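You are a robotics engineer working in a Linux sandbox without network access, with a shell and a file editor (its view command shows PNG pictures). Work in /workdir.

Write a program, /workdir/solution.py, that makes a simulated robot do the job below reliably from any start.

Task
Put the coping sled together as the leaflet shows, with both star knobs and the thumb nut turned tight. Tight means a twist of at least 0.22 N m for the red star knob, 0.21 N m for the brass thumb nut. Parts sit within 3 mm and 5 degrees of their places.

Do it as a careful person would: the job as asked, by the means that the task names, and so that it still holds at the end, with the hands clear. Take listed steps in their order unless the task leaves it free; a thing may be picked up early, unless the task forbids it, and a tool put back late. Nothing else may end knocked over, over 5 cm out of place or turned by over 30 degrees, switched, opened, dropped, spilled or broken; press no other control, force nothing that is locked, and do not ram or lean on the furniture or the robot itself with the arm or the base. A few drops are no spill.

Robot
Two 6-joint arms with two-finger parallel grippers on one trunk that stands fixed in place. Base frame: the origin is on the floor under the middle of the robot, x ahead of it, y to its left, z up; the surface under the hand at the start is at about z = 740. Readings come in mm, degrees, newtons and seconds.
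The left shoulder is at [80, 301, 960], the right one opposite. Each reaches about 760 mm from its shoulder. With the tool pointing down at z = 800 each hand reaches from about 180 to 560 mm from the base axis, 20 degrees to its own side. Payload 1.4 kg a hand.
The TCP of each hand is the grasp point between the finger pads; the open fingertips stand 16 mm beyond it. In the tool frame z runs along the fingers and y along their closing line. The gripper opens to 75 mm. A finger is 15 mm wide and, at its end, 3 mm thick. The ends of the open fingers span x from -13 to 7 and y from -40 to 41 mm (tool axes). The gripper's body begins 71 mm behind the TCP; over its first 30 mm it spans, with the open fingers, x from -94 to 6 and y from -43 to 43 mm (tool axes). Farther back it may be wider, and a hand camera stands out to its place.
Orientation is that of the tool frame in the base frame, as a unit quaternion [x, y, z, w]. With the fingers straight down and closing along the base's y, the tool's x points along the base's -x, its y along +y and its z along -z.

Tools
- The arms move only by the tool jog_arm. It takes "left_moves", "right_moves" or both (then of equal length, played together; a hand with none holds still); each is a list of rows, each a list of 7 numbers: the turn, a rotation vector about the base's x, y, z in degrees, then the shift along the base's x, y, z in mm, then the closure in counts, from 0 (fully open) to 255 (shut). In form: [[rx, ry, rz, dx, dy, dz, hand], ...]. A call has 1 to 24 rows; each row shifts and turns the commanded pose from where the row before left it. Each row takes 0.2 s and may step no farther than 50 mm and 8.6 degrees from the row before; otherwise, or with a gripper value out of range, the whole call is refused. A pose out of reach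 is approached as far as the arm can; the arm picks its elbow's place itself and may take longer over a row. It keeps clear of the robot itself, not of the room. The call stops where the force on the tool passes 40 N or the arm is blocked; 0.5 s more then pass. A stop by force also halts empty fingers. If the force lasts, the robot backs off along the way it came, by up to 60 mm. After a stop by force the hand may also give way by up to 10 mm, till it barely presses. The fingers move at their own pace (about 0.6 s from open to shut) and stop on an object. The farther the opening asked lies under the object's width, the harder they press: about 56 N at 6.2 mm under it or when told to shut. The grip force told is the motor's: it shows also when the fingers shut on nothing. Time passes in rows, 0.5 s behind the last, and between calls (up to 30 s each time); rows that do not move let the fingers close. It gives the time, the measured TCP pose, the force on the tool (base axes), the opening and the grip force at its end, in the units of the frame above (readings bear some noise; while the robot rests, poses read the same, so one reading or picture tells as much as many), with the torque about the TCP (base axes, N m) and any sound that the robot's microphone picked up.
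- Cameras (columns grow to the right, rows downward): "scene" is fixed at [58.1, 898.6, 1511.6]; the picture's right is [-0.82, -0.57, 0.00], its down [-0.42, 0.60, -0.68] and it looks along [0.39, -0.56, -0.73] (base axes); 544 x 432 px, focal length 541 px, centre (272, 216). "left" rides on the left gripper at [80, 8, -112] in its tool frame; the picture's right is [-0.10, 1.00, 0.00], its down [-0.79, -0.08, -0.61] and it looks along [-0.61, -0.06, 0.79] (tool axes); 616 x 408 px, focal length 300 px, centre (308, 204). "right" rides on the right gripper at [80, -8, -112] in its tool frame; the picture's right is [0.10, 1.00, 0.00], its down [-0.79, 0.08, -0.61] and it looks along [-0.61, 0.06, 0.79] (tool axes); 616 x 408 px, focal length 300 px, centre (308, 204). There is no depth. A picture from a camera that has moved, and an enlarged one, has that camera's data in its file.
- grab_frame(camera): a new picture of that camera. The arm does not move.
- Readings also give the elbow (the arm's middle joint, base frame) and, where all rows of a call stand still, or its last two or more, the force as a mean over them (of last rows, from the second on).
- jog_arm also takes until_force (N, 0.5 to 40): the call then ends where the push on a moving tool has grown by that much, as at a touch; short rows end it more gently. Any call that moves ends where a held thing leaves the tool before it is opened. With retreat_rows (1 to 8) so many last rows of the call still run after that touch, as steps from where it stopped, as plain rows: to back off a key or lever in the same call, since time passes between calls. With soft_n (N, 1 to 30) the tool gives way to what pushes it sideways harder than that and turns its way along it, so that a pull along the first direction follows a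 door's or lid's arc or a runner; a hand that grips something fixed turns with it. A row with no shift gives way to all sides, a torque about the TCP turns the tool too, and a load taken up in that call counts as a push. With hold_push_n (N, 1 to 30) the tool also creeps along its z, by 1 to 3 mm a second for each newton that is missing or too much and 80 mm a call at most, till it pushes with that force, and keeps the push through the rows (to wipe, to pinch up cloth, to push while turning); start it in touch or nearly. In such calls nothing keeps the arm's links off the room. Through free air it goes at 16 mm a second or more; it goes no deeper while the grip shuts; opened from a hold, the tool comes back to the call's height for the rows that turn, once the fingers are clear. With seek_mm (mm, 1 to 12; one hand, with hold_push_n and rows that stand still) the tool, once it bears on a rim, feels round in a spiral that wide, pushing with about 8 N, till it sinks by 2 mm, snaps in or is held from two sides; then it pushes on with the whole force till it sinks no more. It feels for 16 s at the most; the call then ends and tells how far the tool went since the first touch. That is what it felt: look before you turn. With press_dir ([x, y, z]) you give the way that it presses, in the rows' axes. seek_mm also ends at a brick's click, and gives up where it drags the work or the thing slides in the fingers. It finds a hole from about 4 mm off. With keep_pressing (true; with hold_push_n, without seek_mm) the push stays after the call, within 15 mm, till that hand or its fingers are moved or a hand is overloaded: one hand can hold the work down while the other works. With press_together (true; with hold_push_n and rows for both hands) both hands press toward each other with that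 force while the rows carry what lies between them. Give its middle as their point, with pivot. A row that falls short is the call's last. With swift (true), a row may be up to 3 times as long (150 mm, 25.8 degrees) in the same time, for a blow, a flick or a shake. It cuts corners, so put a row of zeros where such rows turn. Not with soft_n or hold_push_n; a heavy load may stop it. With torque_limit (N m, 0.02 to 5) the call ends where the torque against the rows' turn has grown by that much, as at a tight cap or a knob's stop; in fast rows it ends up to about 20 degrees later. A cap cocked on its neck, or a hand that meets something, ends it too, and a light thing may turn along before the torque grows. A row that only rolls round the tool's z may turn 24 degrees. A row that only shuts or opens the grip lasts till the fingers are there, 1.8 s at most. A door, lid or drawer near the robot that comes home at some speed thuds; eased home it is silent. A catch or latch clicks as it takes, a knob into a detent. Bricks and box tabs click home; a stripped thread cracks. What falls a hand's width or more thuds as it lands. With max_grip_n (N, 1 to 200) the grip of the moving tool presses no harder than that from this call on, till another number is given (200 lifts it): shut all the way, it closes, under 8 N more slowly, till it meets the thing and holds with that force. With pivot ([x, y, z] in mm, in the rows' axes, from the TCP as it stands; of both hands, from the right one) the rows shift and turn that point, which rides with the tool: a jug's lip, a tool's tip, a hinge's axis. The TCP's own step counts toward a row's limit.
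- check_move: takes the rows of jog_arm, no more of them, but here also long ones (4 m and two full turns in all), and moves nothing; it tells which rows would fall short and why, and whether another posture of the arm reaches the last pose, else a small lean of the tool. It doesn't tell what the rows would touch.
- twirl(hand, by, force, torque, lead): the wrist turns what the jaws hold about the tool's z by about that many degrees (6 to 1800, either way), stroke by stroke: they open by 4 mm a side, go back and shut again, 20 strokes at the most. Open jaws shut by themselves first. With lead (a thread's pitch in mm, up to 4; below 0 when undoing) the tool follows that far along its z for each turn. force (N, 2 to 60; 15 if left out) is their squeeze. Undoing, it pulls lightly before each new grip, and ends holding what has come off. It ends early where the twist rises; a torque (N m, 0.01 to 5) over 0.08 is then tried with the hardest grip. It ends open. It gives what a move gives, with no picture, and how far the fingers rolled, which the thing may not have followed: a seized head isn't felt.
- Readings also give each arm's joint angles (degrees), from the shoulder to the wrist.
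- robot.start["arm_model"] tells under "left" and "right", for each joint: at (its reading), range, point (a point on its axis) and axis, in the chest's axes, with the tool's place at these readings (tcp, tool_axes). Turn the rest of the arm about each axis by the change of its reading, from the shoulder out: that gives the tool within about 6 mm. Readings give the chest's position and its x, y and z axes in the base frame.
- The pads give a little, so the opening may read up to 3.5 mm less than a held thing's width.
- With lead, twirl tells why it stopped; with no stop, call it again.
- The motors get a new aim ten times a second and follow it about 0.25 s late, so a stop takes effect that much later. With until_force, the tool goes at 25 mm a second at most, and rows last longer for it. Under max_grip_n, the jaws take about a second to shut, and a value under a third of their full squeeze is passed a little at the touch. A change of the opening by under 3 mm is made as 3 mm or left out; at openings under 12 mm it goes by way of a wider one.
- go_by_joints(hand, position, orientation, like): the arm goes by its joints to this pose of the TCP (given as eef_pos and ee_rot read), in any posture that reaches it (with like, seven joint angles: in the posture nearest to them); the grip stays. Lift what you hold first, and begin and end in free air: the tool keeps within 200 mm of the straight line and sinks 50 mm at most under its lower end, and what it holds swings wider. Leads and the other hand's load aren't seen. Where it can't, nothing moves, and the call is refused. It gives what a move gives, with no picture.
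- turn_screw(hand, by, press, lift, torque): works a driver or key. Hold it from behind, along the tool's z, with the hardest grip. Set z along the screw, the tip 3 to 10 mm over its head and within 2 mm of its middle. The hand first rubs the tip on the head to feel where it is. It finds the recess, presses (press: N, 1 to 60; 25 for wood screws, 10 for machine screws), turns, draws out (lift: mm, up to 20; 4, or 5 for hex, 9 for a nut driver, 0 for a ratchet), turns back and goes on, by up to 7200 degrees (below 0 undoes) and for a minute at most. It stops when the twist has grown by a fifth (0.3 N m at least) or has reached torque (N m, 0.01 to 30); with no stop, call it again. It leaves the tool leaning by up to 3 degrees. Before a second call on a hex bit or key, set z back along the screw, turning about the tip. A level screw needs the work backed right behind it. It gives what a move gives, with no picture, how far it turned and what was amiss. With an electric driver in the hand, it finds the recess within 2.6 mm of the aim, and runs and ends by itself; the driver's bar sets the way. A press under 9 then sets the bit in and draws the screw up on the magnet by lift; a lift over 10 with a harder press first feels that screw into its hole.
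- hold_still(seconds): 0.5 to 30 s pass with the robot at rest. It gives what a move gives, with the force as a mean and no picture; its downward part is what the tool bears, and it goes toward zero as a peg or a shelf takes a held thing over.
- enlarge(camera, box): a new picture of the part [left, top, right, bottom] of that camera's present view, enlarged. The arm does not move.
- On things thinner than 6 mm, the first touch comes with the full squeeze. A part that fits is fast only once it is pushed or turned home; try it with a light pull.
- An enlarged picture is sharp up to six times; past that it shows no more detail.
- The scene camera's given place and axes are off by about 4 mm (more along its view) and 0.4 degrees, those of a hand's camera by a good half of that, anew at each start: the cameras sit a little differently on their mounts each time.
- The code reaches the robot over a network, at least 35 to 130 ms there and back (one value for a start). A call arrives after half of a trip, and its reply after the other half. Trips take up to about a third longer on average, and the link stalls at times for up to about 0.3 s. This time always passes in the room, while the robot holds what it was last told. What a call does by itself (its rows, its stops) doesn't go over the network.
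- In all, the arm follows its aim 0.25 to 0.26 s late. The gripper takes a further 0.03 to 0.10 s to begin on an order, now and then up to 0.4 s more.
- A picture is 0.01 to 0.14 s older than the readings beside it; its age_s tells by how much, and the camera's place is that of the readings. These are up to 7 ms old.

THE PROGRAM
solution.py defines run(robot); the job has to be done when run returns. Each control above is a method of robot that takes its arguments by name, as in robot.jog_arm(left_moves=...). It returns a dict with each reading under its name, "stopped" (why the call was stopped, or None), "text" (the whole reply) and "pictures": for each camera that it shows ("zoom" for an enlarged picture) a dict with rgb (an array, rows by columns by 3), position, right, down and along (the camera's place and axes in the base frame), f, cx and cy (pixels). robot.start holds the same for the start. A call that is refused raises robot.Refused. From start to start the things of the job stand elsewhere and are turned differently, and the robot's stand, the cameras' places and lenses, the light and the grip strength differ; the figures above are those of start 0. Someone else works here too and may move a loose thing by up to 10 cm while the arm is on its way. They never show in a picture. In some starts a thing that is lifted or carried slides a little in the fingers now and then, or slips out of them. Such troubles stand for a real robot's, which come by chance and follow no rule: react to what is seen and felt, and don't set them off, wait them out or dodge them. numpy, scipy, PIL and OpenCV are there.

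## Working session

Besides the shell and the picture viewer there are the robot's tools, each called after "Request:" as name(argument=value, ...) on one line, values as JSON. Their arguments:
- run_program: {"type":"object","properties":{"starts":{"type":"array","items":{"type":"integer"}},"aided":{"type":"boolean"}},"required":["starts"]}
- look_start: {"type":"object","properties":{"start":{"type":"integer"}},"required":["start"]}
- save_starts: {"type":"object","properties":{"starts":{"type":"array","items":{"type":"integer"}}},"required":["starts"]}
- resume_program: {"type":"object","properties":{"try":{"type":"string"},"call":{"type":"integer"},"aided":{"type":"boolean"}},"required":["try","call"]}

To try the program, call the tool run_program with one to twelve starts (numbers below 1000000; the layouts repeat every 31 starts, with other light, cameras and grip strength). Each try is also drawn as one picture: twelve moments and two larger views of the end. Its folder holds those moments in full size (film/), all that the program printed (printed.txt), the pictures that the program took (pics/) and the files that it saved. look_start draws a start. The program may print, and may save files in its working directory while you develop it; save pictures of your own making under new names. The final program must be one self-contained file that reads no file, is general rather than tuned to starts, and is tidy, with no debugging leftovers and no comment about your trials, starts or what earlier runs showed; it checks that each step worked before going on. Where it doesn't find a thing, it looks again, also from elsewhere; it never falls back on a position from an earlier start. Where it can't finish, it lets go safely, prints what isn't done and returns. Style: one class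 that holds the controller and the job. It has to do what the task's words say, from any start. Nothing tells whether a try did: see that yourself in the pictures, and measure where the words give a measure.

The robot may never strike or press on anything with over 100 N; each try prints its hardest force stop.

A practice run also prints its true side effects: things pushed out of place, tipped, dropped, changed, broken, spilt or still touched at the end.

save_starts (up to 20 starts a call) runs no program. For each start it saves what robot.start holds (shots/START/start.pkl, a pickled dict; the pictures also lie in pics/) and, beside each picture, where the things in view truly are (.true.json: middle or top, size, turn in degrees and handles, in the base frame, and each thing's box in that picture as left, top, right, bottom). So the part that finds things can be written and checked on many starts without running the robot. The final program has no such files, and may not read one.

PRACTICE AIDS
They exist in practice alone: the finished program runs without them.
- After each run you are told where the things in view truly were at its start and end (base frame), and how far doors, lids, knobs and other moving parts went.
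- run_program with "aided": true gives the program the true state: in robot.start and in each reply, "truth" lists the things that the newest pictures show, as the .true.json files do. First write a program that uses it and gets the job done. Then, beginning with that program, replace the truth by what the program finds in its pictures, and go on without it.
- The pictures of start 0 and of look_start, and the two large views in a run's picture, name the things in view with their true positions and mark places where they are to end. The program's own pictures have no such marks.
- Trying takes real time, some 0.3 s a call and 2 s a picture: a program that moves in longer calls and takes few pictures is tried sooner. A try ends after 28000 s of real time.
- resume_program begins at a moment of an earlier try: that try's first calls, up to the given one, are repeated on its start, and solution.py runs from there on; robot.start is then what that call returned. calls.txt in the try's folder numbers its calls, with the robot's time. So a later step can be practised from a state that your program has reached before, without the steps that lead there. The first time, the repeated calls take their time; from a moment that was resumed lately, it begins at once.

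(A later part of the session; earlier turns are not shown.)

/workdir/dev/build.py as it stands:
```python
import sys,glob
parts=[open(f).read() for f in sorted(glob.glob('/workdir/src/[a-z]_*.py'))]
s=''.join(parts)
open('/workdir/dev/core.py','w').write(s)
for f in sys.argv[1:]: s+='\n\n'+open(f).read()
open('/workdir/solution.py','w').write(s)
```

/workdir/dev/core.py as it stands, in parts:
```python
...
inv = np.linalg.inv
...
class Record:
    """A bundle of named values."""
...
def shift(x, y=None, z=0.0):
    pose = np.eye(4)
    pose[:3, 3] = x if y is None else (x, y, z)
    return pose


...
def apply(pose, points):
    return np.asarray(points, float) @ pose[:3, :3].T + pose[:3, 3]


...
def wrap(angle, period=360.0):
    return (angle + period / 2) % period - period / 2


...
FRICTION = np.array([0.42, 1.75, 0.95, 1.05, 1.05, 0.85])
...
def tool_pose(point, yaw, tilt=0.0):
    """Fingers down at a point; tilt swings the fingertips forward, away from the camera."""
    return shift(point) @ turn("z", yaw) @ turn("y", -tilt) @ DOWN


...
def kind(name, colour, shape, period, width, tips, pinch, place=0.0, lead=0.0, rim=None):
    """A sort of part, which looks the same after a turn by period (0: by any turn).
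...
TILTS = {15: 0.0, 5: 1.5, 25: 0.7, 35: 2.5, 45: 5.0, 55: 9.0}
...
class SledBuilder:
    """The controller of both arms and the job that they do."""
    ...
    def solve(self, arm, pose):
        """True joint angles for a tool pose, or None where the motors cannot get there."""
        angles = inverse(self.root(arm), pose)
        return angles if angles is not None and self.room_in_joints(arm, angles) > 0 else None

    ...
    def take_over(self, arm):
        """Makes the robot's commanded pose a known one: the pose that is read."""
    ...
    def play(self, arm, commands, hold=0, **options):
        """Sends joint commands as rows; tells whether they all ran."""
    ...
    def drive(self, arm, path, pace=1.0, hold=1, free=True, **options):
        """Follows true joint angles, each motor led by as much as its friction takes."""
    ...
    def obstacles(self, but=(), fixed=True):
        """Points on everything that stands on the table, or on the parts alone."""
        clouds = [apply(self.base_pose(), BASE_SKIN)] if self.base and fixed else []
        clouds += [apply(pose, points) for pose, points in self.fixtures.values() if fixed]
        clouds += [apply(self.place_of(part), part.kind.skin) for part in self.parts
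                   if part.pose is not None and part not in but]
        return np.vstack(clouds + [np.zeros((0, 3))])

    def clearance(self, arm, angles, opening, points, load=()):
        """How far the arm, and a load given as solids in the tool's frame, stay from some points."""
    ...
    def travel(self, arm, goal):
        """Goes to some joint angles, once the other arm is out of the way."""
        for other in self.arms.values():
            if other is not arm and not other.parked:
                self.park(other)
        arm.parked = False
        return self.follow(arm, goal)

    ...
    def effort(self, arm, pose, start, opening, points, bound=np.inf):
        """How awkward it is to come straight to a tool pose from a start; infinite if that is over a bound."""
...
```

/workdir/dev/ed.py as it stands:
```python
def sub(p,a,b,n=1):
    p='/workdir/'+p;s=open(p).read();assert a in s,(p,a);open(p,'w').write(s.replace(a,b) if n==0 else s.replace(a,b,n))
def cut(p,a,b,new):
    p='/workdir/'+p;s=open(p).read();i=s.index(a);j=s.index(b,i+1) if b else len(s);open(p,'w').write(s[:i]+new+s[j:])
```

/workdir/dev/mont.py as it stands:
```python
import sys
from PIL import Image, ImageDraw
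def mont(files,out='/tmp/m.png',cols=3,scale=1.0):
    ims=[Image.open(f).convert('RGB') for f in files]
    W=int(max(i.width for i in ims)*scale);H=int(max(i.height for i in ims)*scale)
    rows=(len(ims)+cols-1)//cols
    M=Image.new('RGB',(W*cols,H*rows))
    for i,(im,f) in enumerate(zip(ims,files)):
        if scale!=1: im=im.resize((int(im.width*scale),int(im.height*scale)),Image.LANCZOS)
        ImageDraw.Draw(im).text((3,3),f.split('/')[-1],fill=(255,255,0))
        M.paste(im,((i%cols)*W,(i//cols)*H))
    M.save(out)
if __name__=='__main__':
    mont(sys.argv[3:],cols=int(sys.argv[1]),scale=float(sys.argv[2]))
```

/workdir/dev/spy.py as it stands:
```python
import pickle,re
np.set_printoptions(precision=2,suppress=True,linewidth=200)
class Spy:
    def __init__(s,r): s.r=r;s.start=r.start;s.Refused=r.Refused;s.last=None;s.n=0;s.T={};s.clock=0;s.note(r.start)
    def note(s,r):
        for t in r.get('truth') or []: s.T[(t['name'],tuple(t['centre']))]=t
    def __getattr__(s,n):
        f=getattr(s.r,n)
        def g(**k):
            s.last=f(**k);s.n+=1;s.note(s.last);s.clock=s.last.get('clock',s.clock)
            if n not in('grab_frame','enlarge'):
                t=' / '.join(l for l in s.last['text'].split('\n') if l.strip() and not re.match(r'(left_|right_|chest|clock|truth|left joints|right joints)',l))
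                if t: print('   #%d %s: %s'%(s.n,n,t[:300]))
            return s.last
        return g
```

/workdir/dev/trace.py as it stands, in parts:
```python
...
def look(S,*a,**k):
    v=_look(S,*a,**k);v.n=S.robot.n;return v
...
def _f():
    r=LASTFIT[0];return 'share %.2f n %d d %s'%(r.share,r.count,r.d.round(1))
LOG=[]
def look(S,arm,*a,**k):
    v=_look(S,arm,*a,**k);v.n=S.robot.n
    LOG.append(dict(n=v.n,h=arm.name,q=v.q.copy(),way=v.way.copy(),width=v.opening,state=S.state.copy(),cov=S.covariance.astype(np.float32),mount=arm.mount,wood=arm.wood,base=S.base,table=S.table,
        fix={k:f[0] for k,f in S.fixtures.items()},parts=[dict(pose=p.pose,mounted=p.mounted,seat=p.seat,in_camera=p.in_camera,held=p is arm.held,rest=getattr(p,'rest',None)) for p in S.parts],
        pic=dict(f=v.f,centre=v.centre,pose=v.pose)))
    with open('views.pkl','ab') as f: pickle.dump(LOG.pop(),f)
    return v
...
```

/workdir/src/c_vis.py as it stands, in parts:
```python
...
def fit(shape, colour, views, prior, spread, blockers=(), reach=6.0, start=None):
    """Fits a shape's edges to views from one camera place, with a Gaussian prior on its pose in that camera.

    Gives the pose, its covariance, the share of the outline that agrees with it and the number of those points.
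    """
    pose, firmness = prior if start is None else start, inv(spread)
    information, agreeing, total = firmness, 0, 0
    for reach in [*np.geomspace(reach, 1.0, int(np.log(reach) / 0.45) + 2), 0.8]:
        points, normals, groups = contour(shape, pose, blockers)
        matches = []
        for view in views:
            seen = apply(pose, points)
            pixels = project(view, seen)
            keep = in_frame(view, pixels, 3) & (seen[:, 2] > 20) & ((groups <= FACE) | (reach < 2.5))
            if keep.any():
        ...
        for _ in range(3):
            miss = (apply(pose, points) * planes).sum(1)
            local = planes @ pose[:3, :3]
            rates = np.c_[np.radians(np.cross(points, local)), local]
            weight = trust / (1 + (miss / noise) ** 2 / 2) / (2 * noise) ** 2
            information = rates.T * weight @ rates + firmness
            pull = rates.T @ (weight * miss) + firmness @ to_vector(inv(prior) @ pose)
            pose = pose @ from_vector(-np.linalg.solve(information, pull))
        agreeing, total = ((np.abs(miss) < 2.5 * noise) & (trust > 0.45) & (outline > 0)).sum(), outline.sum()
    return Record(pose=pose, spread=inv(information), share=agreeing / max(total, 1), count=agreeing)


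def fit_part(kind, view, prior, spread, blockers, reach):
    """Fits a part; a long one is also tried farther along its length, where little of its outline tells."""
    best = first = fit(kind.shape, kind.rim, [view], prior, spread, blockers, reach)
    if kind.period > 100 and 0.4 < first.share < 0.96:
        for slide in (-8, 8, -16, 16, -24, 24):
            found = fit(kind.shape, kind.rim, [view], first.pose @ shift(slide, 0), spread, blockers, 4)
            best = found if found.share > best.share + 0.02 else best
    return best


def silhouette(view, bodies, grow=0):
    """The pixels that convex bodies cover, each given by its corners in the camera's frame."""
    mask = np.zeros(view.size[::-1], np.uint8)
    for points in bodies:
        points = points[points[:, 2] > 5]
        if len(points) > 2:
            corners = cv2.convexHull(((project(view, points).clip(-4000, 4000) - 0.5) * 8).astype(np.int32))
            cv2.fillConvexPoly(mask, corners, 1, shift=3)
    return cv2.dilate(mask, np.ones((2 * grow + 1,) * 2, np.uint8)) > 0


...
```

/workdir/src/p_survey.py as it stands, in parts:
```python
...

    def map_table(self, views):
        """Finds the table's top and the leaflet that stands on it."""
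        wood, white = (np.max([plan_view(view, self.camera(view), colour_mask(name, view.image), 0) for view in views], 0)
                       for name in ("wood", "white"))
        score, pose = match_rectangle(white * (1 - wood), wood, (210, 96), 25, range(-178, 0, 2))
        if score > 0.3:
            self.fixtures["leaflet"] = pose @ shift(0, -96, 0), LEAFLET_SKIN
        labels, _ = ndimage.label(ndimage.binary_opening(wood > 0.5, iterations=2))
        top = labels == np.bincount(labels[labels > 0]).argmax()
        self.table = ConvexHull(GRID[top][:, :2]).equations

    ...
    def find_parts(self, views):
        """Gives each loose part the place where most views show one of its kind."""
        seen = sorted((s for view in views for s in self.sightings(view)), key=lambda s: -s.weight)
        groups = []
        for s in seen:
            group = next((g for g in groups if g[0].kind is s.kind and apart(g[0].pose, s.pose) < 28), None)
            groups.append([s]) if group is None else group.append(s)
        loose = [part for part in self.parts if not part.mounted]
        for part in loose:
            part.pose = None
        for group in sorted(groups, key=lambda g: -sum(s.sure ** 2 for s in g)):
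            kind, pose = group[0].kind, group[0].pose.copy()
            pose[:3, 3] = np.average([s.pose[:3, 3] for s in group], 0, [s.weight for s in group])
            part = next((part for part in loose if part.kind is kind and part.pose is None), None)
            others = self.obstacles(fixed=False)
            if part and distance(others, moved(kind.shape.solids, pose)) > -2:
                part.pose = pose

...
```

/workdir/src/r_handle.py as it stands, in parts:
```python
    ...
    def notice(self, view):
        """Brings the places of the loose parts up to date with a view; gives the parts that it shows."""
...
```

View /tmp/m.png

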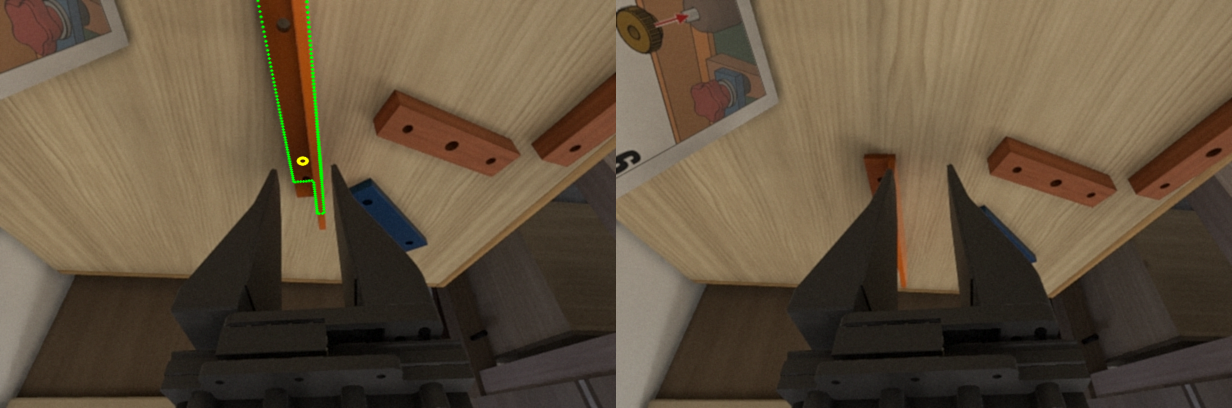

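```bash
cd /workdir && cat > /tmp/e.py <<'E'
from ed import *
sub('src/c_vis.py','''    Gives the pose, its covariance, the share of the outline that agrees with it and the number of those points.
''','''    Gives the pose, its covariance, how many points of the outline agree with it, their share of the whole
    outline and their share of the edges that face along the shape's x.
''')
sub('src/c_vis.py','information, agreeing, total = firmness, 0, 0','information, count, share, ends = firmness, 0, 0.0, 0.0')
sub('src/c_vis.py','''        agreeing, total = ((np.abs(miss) < 2.5 * noise) & (trust > 0.45) & (outline > 0)).sum(), outline.sum()
    return Record(pose=pose, spread=inv(information), share=agreeing / max(total, 1), count=agreeing)''','''        agreeing = outline * (np.abs(miss) < 2.5 * noise) * (trust > 0.45)
        count, lengthwise = agreeing.sum(), local[:, 0] ** 2
        share, ends = count / max(outline.sum(), 1), agreeing @ lengthwise / max(outline @ lengthwise, 1)
    return Record(pose=pose, spread=inv(information), count=count, share=share, ends=ends)''')
cut('src/c_vis.py','    best = first = fit(','def silhouette(','''    best = first = fit(kind.shape, kind.rim, [view], prior, spread, blockers, reach)
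    if kind.period > 100:
        for slide in (-8, 8, -16, 16, -24, 24):
            if first.share > 0.4 and best.ends < 0.75:
                found = fit(kind.shape, kind.rim, [view], first.pose @ shift(slide, 0), spread, blockers, 4)
                best = found if found.share + found.ends > best.share + best.ends + 0.1 else best
        best.share = min(best.share, best.ends + 0.3)
    return best


''')
sub('src/p_survey.py','''    def map_table(''','''    def viewpoints(self, point, away):
        """Arms and joint angles, the easiest first, from which a camera has a point in free view that far away."""
        points, found = self.obstacles(), []
        for arm in self.arms.values():
            for yaw, tilt in product(range(0, 360, 20), (5, 20, 35)):
                pose = tool_pose(point, yaw, tilt) @ shift(-apply(arm.mount, (0, -0.3 * away, 0.95 * away)))
                cost = TILTS[5] * tilt / 30 + 2 * arm.parked + self.effort(arm, pose, pose, 75, points, 8)
                if cost < np.inf and self.clearance(arm, self.solve(arm, pose), 75, points) > 15:
                    found.append(Record(cost=cost, arm=arm, yaw=yaw, angles=self.solve(arm, pose)))
        chosen = []
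        for candidate in sorted(found, key=lambda candidate: candidate.cost):
            if all(abs(wrap(candidate.yaw - other.yaw)) > 45 for other in chosen):
                chosen.append(candidate)
        return chosen

    def search(self, part):
        """Looks for a part round the place where it was, from several sides; tells whether it was found."""
        for viewpoint in self.viewpoints(part.pose[:3, 3], 290)[:4]:
            viewpoint.arm.closure = 0
            if self.travel(viewpoint.arm, viewpoint.angles) and part in self.notice(self.look(viewpoint.arm)):
                return True
        part.pose = None
        return False

    def map_table(''')
sub('src/r_handle.py','''            part.pose = None
            return False
        part.pose = nearest''','''            self.search(part)
            return False
        part.pose = nearest''')
sub('dev/trace.py',"'share %.2f n %d d %s'%(r.share,r.count,r.d.round(1))","'sh %.2f/%.2f n %d d %s'%(r.share,r.ends,r.count,r.d.round(1))")
E
PYTHONPATH=dev python3 /tmp/e.py; cd dev;  python3 s5.py | cut -c1-80 | head -12;  cd ..; python3 dev/build.py dev/spy.py dev/trace.py dev/t15.py
```

```text
0 5.9s 4/0 4/-0 3/-0 7/-2 2/-1 4/0 2/2 2/3 2/3 4/3 2/1 4/2 [('leaflet', array([ 
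1 6.9s 12/1 8/-0 8/0 5/-3 8/-3 13/0 4/2 5/-0 3/3 4/1 4/-0 6/-0 [('leaflet', arra
2 6.3s 8/0 3/0 6/-0 5/-2 4/-2 5/0 3/1 3/2 4/2 4/3 5/1 6/1 [('leaflet', array([70
3 5.9s 3/1 2/-0 3/-0 7/-2 2/-3 1/0 6/1 6/3 7/1 6/2 9/-0 9/-1 [('leaflet', array(
5 5.8s -- 6/1 4/0 1/-1 3/-3 8/1 1/-0 1/-1 0/2 2/3 3/1 3/0 [('leaflet', array([ 0
6 6.1s 8/1 2/0 3/1 3/-3 5/-2 5/0 4/1 4/1 3/2 4/2 4/1 5/1 [('leaflet', array([699
8 6.4s 9/-0 6/-0 7/1 2/-2 7/-1 9/0 2/3 1/3 4/0 1/1 3/0 3/-1 [('leaflet', array([
9 6.7s 7/0 6/1 5/1 9/-3 7/-2 9/0 7/2 5/4 6/3 8/1 10/1 6/1 [('leaflet', array([  
10 6.6s 5/0 3/-0 3/0 1/-2 1/-1 6/-1 1/2 1/1 2/3 2/4 1/-1 1/1 [('leaflet', array(
11 6.7s 7/1 6/0 6/0 4/-2 7/-2 14/1 4/2 4/4 3/5 3/2 3/2 5/1 [('leaflet', array([-
13 6.1s 6/1 6/-0 7/1 6/-2 8/-2 5/0 3/1 2/3 5/1 4/2 5/-0 5/-0 [('leaflet', array(
15 6.0s 5/0 1/1 3/0 2/-3 2/-2 5/1 1/3 1/4 1/2 4/1 1/1 4/-1 [('leaflet', array([ 
```

Request:
run_program(starts=[1])

```text
start 1: the program ran to its end; ended at 119 s after 122 calls; force stops 5, the hardest at 43 N; side effects: cs fence1 is still touched; picture: runs/018_start1/film.png
truly, at the start (base frame, mm): green sled base middle [431.0, 152.0, 787.0], turned -33.0 degrees; cherry fence block middle [297.0, 389.0, 749.0], turned -10.0 degrees; black spacer middle [407.0, -238.0, 747.0], turned 31.0 degrees; thick steel washer middle [370.0, -51.0, 759.0], turned -93.0 degrees; cherry fence block middle [393.0, 434.0, 749.0], turned 74.0 degrees; black spacer middle [537.0, -14.0, 747.0], turned -97.0 degrees; thick steel washer middle [367.0, -111.0, 759.0], turned -93.0 degrees; blue clamp bar middle [396.0, 547.0, 745.0], turned -45.0 degrees; walnut grip middle [297.0, -210.0, 775.0], turned 72.0 degrees; orange chip guard middle [500.0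, 433.0, 761.0], turned 102.0 degrees; red star knob middle [615.0, -147.0, 752.0], turned 31.0 degrees; red star knob middle [304.0, -106.0, 752.0], turned 74.0 degrees; brass thumb nut middle [521.0, -94.0, 748.0], turned -39.0 degrees; peg board middle [368.0, -81.0, 751.0], turned -93.0 degrees; leaflet middle [694.0, 184.0, 873.0], turned -90.0 degrees
truly, at the end (base frame, mm): green sled base middle [431.0, 152.0, 787.0], turned -33.0 degrees; cherry fence block middle [297.0, 389.0, 749.0], turned -10.0 degrees; black spacer middle [407.0, -238.0, 747.0], turned 31.0 degrees; thick steel washer middle [370.0, -51.0, 759.0], turned -93.0 degrees; cherry fence block middle [351.0, 192.0, 823.0], turned 146.0 degrees; black spacer middle [537.0, -14.0, 747.0], turned -97.0 degrees; thick steel washer middle [367.0, -111.0, 759.0], turned -93.0 degrees; blue clamp bar middle [396.0, 547.0, 745.0], turned -45.0 degrees; walnut grip middle [297.0, -210.0, 775.0], turned 72.0 degrees; orange chip guard middle [466.0, 203.0, 773.0], turned -33.0 degrees; red star knob middle [615.0, -147.0, 752.0], turned 31.0 degrees; red star knob middle [304.0, -106.0, 752.0], turned 74.0 degrees; brass thumb nut middle [521.0, -94.0, 748.0], turned -39.0 degrees; peg board middle [368.0, -81.0, 751.0], turned -93.0 degrees; leaflet middle [694.0, 184.0, 873.0], turned -90.0 degrees; red rosette middle [215.0, -760.0, 753.0], turned -180.0 degrees
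8 -0.34  0.16  0.33] lag [-0.2   7.38  4.63 -9.81 -0.05  2.61] model [-0.23  2.53  1.6  -2.38  0.77  2.35]
[108 109s] misfit z28 [  0.23   1.78   0.8   -5.52   1.42 -45.99] | sh 0.98/0.98 n 87 d [-0.3  0.8  0.1 -3.2 -0.5 -5.4]
   #109 jog_arm: stops so far: 2, the hardest at 43 N / stopped in row 4 (left hand): the force on the tool passed its limit at 43 N (the readings are from after the stop); the commanded pose is now the measured one
   #110 go_by_joints: stops so far: 2, the hardest at 43 N
    want [-0.13  6.35  3.78 -7.99  0.    0.96] way [-1  1  1 -1  1  1] got [ 0.05 -1.   -0.42  0.31  0.05  0.05] lag [-0.08  0.06  0.06 -0.11  0.02 -0.01] model [-0.23  2.53  1.6  -2.38  0.77  2.35]
[112 112s] misfit z28 [  0.36   1.82   0.58  -5.05   1.39 -46.37] | sh 0.97/0.98 n 90 d [ 0.1 -0.4 -0.   2.6  1.   3.6]
   #113 jog_arm: stops so far: 3, the hardest at 43 N / stopped in row 5 (left hand): the force on the tool passed its limit at 41 N (the readings are from after the stop); the commanded pose is now the measured one
   #114 go_by_joints: stops so far: 3, the hardest at 43 N
    want [-0.11  6.3   3.87 -8.02  0.    0.72] way [-1  1  1 -1  1  1] got [-0.07 -0.12  0.11 -0.04  0.14  0.21] lag [-0.03  0.11 -0.01 -0.08  0.01  0.01] model [-0.23  2.53  1.6  -2.38  0.77  2.35]
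[116 114s] misfit z28 [  0.38   1.98   0.41  -5.49   1.48 -46.36] | sh 0.97/0.98 n 90 d [ 0.  -0.3 -0.1  2.2  0.5  3. ]
   #117 jog_arm: stops so far: 4, the hardest at 43 N / stopped in row 5 (left hand): the force on the tool passed its limit at 40 N (the readings are from after the stop); the commanded pose is now the measured one
   #118 go_by_joints: stops so far: 4, the hardest at 43 N
    want [-0.13  6.35  3.8  -7.89  0.    0.56] way [-1  1  1 -1  1  1] got [ 0.01 -0.    0.04 -0.04  0.13  0.  ] lag [-0.03  0.04  0.09 -0.1  -0.    0.08] model [-0.23  2.53  1.6  -2.38  0.77  2.35]
[120 117s] misfit z28 [  0.4    2.04   0.39  -5.79   1.56 -46.37] | sh 0.97/0.98 n 92 d [ 0.  -0.2 -0.   1.5  1.   2.5]
   #121 jog_arm: stops so far: 5, the hardest at 43 N / stopped in row 5 (left hand): the force on the tool passed its limit at 41 N (the readings are from after the stop); the commanded pose is now the measured one
   #122 go_by_joints: stops so far: 5, the hardest at 43 N
    want [-0.13  6.36  3.8  -7.83  0.    0.55] way [-1  1  1 -1  1  1] got [-0.16 -0.04  0.08 -0.13  0.11  0.19] lag [-0.    0.05  0.04 -0.02  0.01  0.05] model [-0.23  2.53  1.6  -2.38  0.77  2.35]
thread_on failed
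```

```bash
cd /workdir/runs/018_start1 && grep -v want printed.txt | sed -n '2,42p' | cut -c1-150; python3 ../../dev/mont.py 4 0.62 $(ls f*.jpg | awk -F'[f_]' '$2>44 && $2<106' | head -24)
```

```text
[36 44s] plan chip guard ('left', 15, np.int64(0), np.float64(2.6), True, array([465.94, 209.74, 752.  ]), -33)
[40 56s] measure_loose sh 0.98/0.96 n 261 d [-0.4 -1.  -0.  -1.4  0.4  1.5]
[42 59s] measure_loose sh 0.94/1.00 n 209 d [ 0.3  0.   0.  -2.5  1.1  3.4]
[45 62s] measure_held True w 5.3 sh 0.98/1.00 n 116 d [ 0.3 -0.4  0.5 -0.1 -0.9  0.6]
[47 64s] measure_held True w 5.3 sh 0.98/1.00 n 117 d [ 0.   0.2 -0.1 -0.1 -0.  -0.2]
[49 68s] measure_held True w 5.3 sh 1.00/1.00 n 115 d [-0.1 -0.3 -0.1 -0.9  0.2  2. ]
[51 68s] misfit z35 [-0.34 -1.26  0.19  4.9  -2.93 -5.28] | sh 0.94/0.96 n 145 d [-0.  -0.1  0.2  0.3 -0.5  1.1]
[54 70s] misfit z28 [ 0.04 -0.36  0.06  0.27  0.84 -3.67] | sh 0.98/1.00 n 142 d [-0.  -0.   0.  -0.3 -0.5  0.5]
[57 72s] misfit z28 [-0.34 -0.42 -0.03  0.28 -0.07 -0.54] | sh 0.94/0.96 n 135 d [-0.1 -0.   0.  -0.1 -0.4  0.2]
[58 74s] lower 12 lag 0.8 F [1.4 0.5 2.8]
[60 74s] misfit z16 [-0.61 -0.55 -0.02  0.14 -0.63 -0.98] | sh 0.94/0.95 n 87 d [-0.1 -0.   0.1 -0.4 -0.2  0.2]
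[61 75s] lower 6 lag 5.6 F [1.  1.  6.5]
[63 75s] misfit z12 [-0.59 -0.47 -0.02  0.02 -0.37 -4.68] | sh 0.97/0.95 n 90 d [-0.1  0.   0.  -0.5  0.1  0. ]
[66 79s] plan fence block ('left', 15, np.int64(180), np.float64(2.7), True, array([347.1 , 201.22, 752.  ]), -123)
[69 82s] measure_loose sh 1.00/1.00 n 120 d [-0.1 -0.  -0.   0.   0.1 -0.1]
[71 84s] measure_loose sh 1.00/1.00 n 120 d [-0.  -0.  -0.   0.1  0.4 -0.7]
[74 87s] measure_held True w 25.1 sh 1.00/1.00 n 81 d [ 0.3  0.  -0.1 -0.4 -2.  -0.3]
[76 89s] measure_held True w 25.1 sh 1.00/1.00 n 81 d [-0.1  0.   0.  -0.  -0.  -0. ]
[78 92s] measure_held True w 25.1 sh 1.00/1.00 n 81 d [-0.1 -0.1 -0.   0.3 -0.   0.2]
[80 92s] misfit z86 [  0.54   0.27   0.14  -0.64   1.49 -11.36] | sh 0.97/0.98 n 90 d [ 0.  -0.  -0.1  0.9  0.6  1.7]
[83 94s] misfit z79 [ 0.19  0.05 -0.4   1.61  0.19 -2.75] | sh 0.98/0.99 n 87 d [-0.1  0.1 -0.1  0.4  0.6 -0.1]
[86 96s] misfit z79 [-0.26 -0.52 -0.06  2.43 -1.3   1.54] | sh 0.98/1.00 n 86 d [-0.   0.1 -0.   0.2  0.2  0.7]
[89 97s] misfit z79 [ 0.    0.19  0.35 -0.09 -0.37 -0.56] | sh 0.97/0.99 n 87 d [0.  0.  0.  0.6 0.5 0.4]
[90 99s] lower 12 lag 7.0 F [-1.6  1.2  9.6]
[92 99s] misfit z67 [ 0.05  0.5   0.61 -2.14  0.31 -7.63] | sh 0.99/0.99 n 89 d [ 0.   0.1  0.  -0.1  0.2  0.1]
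[93 101s] lower 39 lag 33.9 F [-2.7  1.6 31.6]
[95 101s] misfit z28 [ -0.01   0.74   0.97  -3.31   0.73 -46.09] | sh 0.99/0.99 n 87 d [-0.2  0.8 -0.1 -3.3 -0.7 -5.7]
[98 103s] misfit z28 [  0.09   0.32   0.95  -3.66   1.16 -42.48] | sh 0.70/0.88 n 62 d [ 0.1  0.4 -0.1 -3.6 -0.5 -1.8]
[101 105s] misfit z28 [  0.19   1.5    0.99  -4.67   1.08 -45.95] | sh 0.98/0.98 n 87 d [-0.2  0.8  0.1 -3.5 -0.5 -5.6]
   #102 jog_arm: stops so far: 1, the hardest at 41 N / stopped in row 5 (left hand): the force on the tool passed its limit at 41 N (the readings are
   #103 go_by_joints: stops so far: 1, the hardest at 41 N
[105 107s] misfit z28 [  0.27   1.59   0.82  -4.35   0.97 -46.33] | sh 0.98/0.99 n 91 d [ 0.  -0.4 -0.1  2.2  0.7  3.3]
   #106 jog_arm: stops so far: 1, the hardest at 41 N
[108 109s] misfit z28 [  0.23   1.78   0.8   -5.52   1.42 -45.99] | sh 0.98/0.98 n 87 d [-0.3  0.8  0.1 -3.2 -0.5 -5.4]
   #109 jog_arm: stops so far: 2, the hardest at 43 N / stopped in row 4 (left hand): the force on the tool passed its limit at 43 N (the readings are
   #110 go_by_joints: stops so far: 2, the hardest at 43 N
[112 112s] misfit z28 [  0.36   1.82   0.58  -5.05   1.39 -46.37] | sh 0.97/0.98 n 90 d [ 0.1 -0.4 -0.   2.6  1.   3.6]
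   #113 jog_arm: stops so far: 3, the hardest at 43 N / stopped in row 5 (left hand): the force on the tool passed its limit at 41 N (the readings are
   #114 go_by_joints: stops so far: 3, the hardest at 43 N
[116 114s] misfit z28 [  0.38   1.98   0.41  -5.49   1.48 -46.36] | sh 0.97/0.98 n 90 d [ 0.  -0.3 -0.1  2.2  0.5  3. ]
   #117 jog_arm: stops so far: 4, the hardest at 43 N / stopped in row 5 (left hand): the force on the tool passed its limit at 40 N (the readings are
```

View /tmp/m.png

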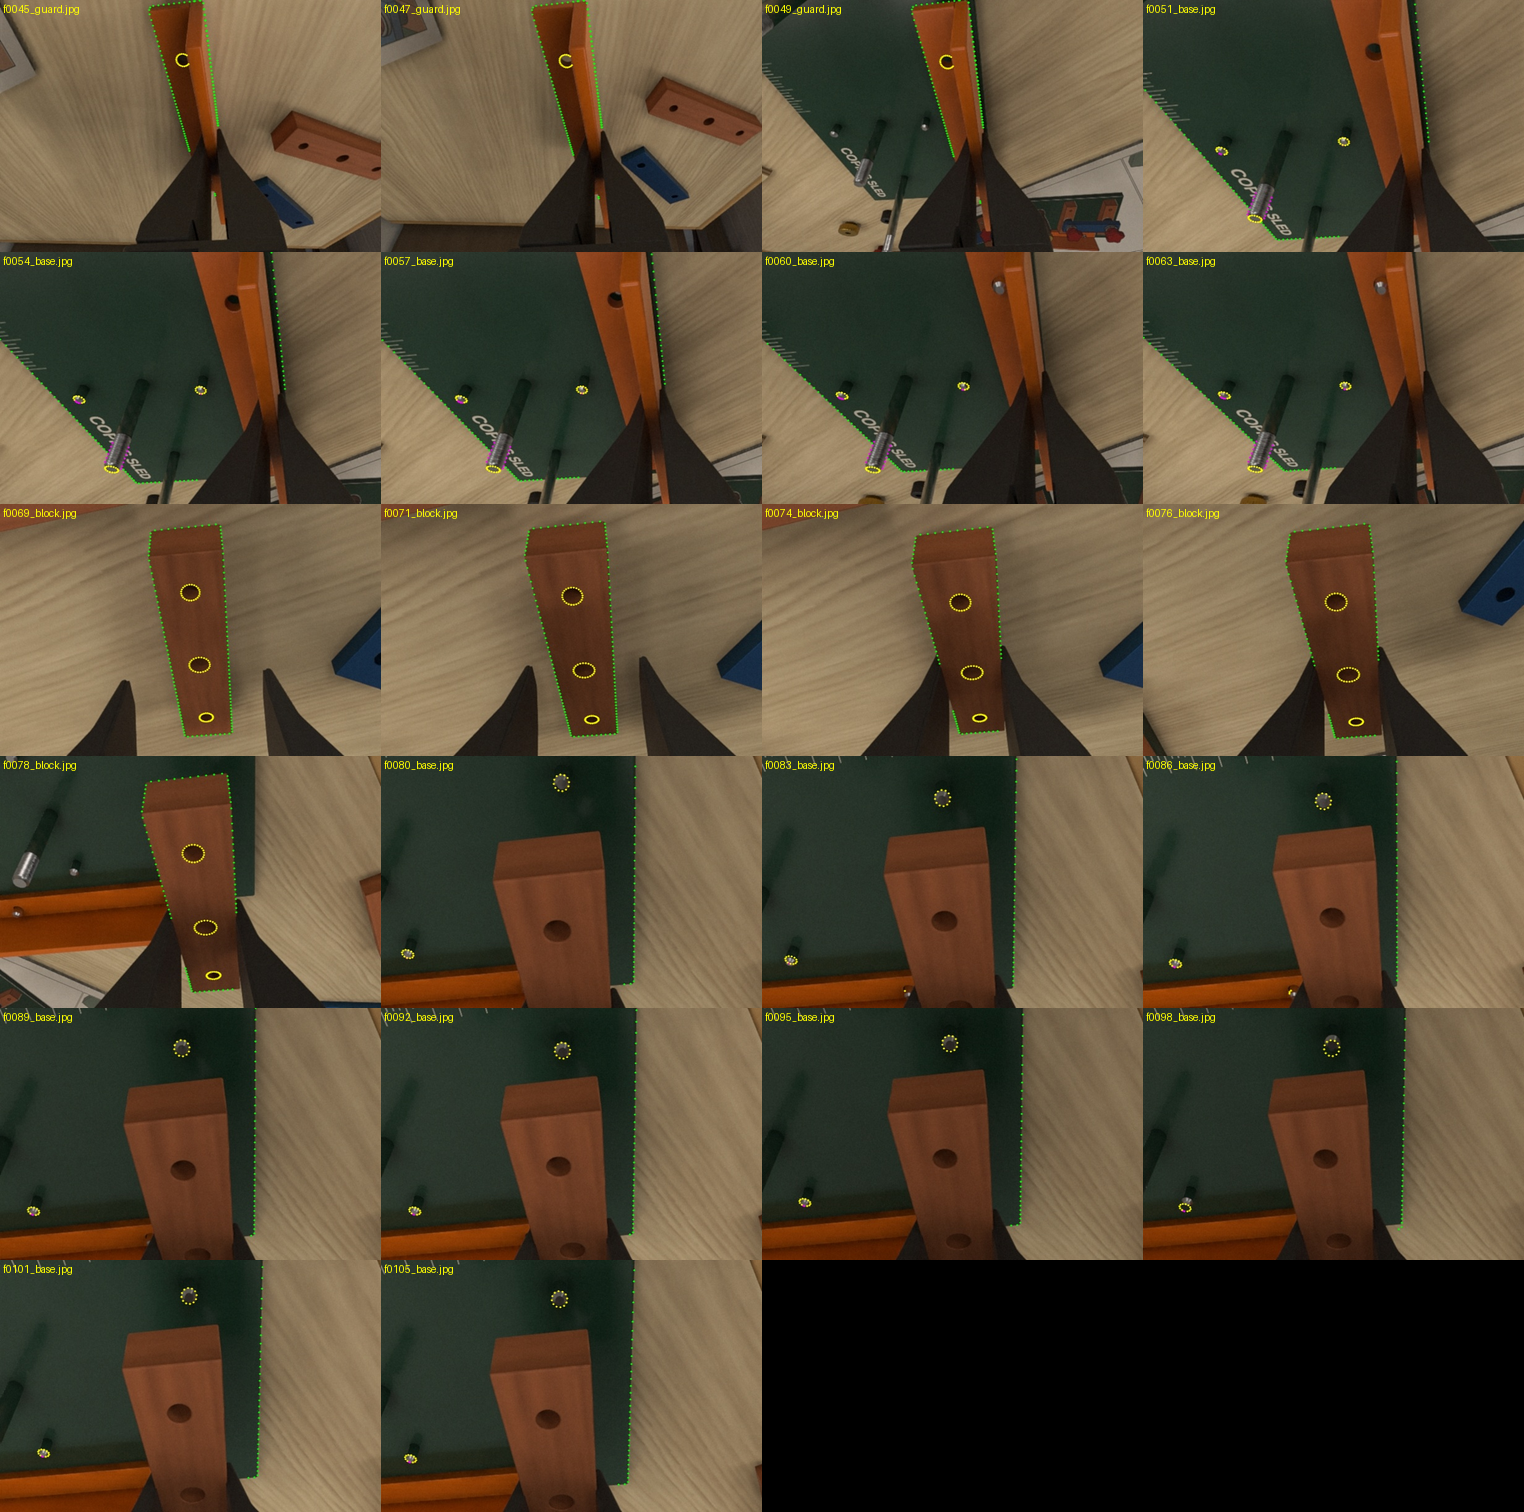

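```bash
cd /workdir/runs/018_start1 && grep want printed.txt | head -3 | cut -c1-250; grep -n "" calls.txt | sed -n '96,112p' | cut -c1-200; cat ../../dev/lag.py | head -30
```

```text
    want [ 0.    0.53  0.   -0.39  0.24  0.  ] way [-1  1  1 -1 -1  1] got [-0.05  0.43  0.08 -0.42  0.68  0.02] lag [-0.23  1.01  0.8  -1.41  0.62  0.58] model [-0.34  0.98  0.77 -1.43  0.62  0.66]
    want [ 0.    0.55  0.   -0.68  0.19 -0.42] way [-1  1  1 -1  1  1] got [-0.11  0.64  0.07 -0.14  0.37 -0.4 ] lag [-0.29  1.14  0.08 -1.26  0.7  -1.13] model [-0.32  1.17  0.33 -1.07  0.77 -1.12]
    want [-0.07 -0.3   0.   -0.42  0.    0.  ] way [-1  1  1 -1  1 -1] got [-0.09 -0.59 -0.01 -0.35  0.15 -0.28] lag [-0.29 -1.5   0.09 -1.16  0.68 -0.73] model [-0.3  -1.53  0.33 -1.12  0.77 -1.12]
96:96 103.0 s jog_arm
97:97 103.1 s grab_frame
98:98 103.2 s enlarge
99:99 104.9 s jog_arm
100:100 105.0 s grab_frame
101:101 105.0 s enlarge
102:102 106.5 s jog_arm
103:103 107.3 s go_by_joints
104:104 107.5 s grab_frame
105:105 107.5 s enlarge
106:106 109.2 s jog_arm
107:107 109.3 s grab_frame
108:108 109.4 s enlarge
109:109 110.8 s jog_arm
110:110 111.6 s go_by_joints
111:111 111.7 s grab_frame
112:112 111.8 s enlarge
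from meas import *
import kin
for run in ('006_start3','006_start12'):
  L=pickle.load(open(f'/workdir/runs/{run}/log.pkl','rb'))[1]
  for h in SIDE:
    E=[e for e in L if e['h']==h]
    Q=np.array([kin.ik(h,*kin.pose(h,e['r'])) for e in E]);C=np.array([e['cq'] for e in E])
    def grav(q):
        F=joint_frames(h,q);ms=[(1,apply(F[1],[0,0,132]),1.5),(2,apply(F[2],[120,0,50]),1.0),(3,F[4][:3,3],.4),(5,apply(F[5],[0,0,-70]),.9)]
        t=np.zeros(6)
        for j,ax in enumerate((2,1,1,1,0,2)):
            for k,p,m in ms:
                if k>=j: t[j]+=np.cross(p-F[j][:3,3],[0,0,-m*9.81e-3])@F[j][:3,ax]
        return t
    G=np.array([grav(q) for q in Q]);D=np.diff(Q,axis=0);lag=(C-Q)[1:];G=G[1:]
    print(run,h)
    for j in range(6):
        ok=abs(D[:,j])>1;d=np.sign(D[ok,j]);g=G[ok,j]
        A=np.c_[d*0+1,d,g,d*abs(g)] if j in(1,2) else np.c_[d*0+1,d]
        if j in (1,2): A=np.c_[d*0+1,d,g-g.mean(),d*(g-g.mean())]
        x=np.linalg.lstsq(A,lag[ok,j],rcond=None)[0];print('  ',j,ok.sum(),x,'rms %.2f'%(A@x-lag[ok,j]).std(),'g %.1f..%.1f'%(g.min(),g.max()))
```

```bash
cd /workdir && cat > dev/t16.py <<'E'
def run(robot):
    robot=Spy(robot);S=SledBuilder(robot);a=S.arms['left'];S.take_over(a)
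    S.drive(a,[S.solve(a,tool_pose([450,250,900],-20,15))]);out=[]
    def step(d,hold=0,tag=''):
        S.play(a,[a.command+d],hold);out.append((tag,a.command.copy(),a.q.copy(),robot.clock))
    s=np.array([1,1,1,-1,1,1.])
    for size,n in ((.1,25),(.3,12),(1,6)):
        for sg in (1,-1):
            step(sg*s*FRICTION*1.6,0,'rev')
            for i in range(n): step(sg*s*size,0,'s%g'%size)
            for i in range(2): step(0*s,0,'wait')
    for j in range(6):
        step(s*FRICTION*2.5,0,'rev');step(s*.3,0,'all')
        for i in range(3): step(s*.3*np.eye(6)[j],0,'j%d'%j)
        step(-s*FRICTION*3,0,'back')
    pickle.dump(out,open('log.pkl','wb'))
E
python3 dev/build.py dev/spy.py dev/t16.py
```

```text
(no output)
```

Request:
run_program(starts=[1])

```text
start 1: the program ran to its end; ended at 117 s after 142 calls; force stops 0; side effects: none; picture: runs/019_start1/film.png
truly, at the start (base frame, mm): green sled base middle [431.0, 152.0, 787.0], turned -33.0 degrees; cherry fence block middle [297.0, 389.0, 749.0], turned -10.0 degrees; black spacer middle [407.0, -238.0, 747.0], turned 31.0 degrees; thick steel washer middle [370.0, -51.0, 759.0], turned -93.0 degrees; cherry fence block middle [393.0, 434.0, 749.0], turned 74.0 degrees; black spacer middle [537.0, -14.0, 747.0], turned -97.0 degrees; thick steel washer middle [367.0, -111.0, 759.0], turned -93.0 degrees; blue clamp bar middle [396.0, 547.0, 745.0], turned -45.0 degrees; walnut grip middle [297.0, -210.0, 775.0], turned 72.0 degrees; orange chip guard middle [500.0, 433.0, 761.0], turned 102.0 degrees; red star knob middle [615.0, -147.0, 752.0], turned 31.0 degrees; red star knob middle [304.0, -106.0, 752.0], turned 74.0 degrees; brass thumb nut middle [521.0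, -94.0, 748.0], turned -39.0 degrees; peg board middle [368.0, -81.0, 751.0], turned -93.0 degrees; leaflet middle [694.0, 184.0, 873.0], turned -90.0 degrees
truly, at the end (base frame, mm): green sled base middle [431.0, 152.0, 787.0], turned -33.0 degrees; cherry fence block middle [297.0, 389.0, 749.0], turned -10.0 degrees; black spacer middle [407.0, -238.0, 747.0], turned 31.0 degrees; thick steel washer middle [370.0, -51.0, 759.0], turned -93.0 degrees; cherry fence block middle [393.0, 434.0, 749.0], turned 74.0 degrees; black spacer middle [537.0, -14.0, 747.0], turned -97.0 degrees; thick steel washer middle [367.0, -111.0, 759.0], turned -93.0 degrees; blue clamp bar middle [396.0, 547.0, 745.0], turned -45.0 degrees; walnut grip middle [297.0, -210.0, 775.0], turned 72.0 degrees; orange chip guard middle [500.0, 433.0, 761.0], turned 102.0 degrees; red star knob middle [615.0, -147.0, 752.0], turned 31.0 degrees; red star knob middle [304.0, -106.0, 752.0], turned 74.0 degrees; brass thumb nut middle [521.0, -94.0, 748.0], turned -39.0 degrees; leaflet middle [694.0, 184.0, 873.0], turned -90.0 degrees; peg board middle [368.0, -81.0, 751.0], turned -93.0 degrees
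```

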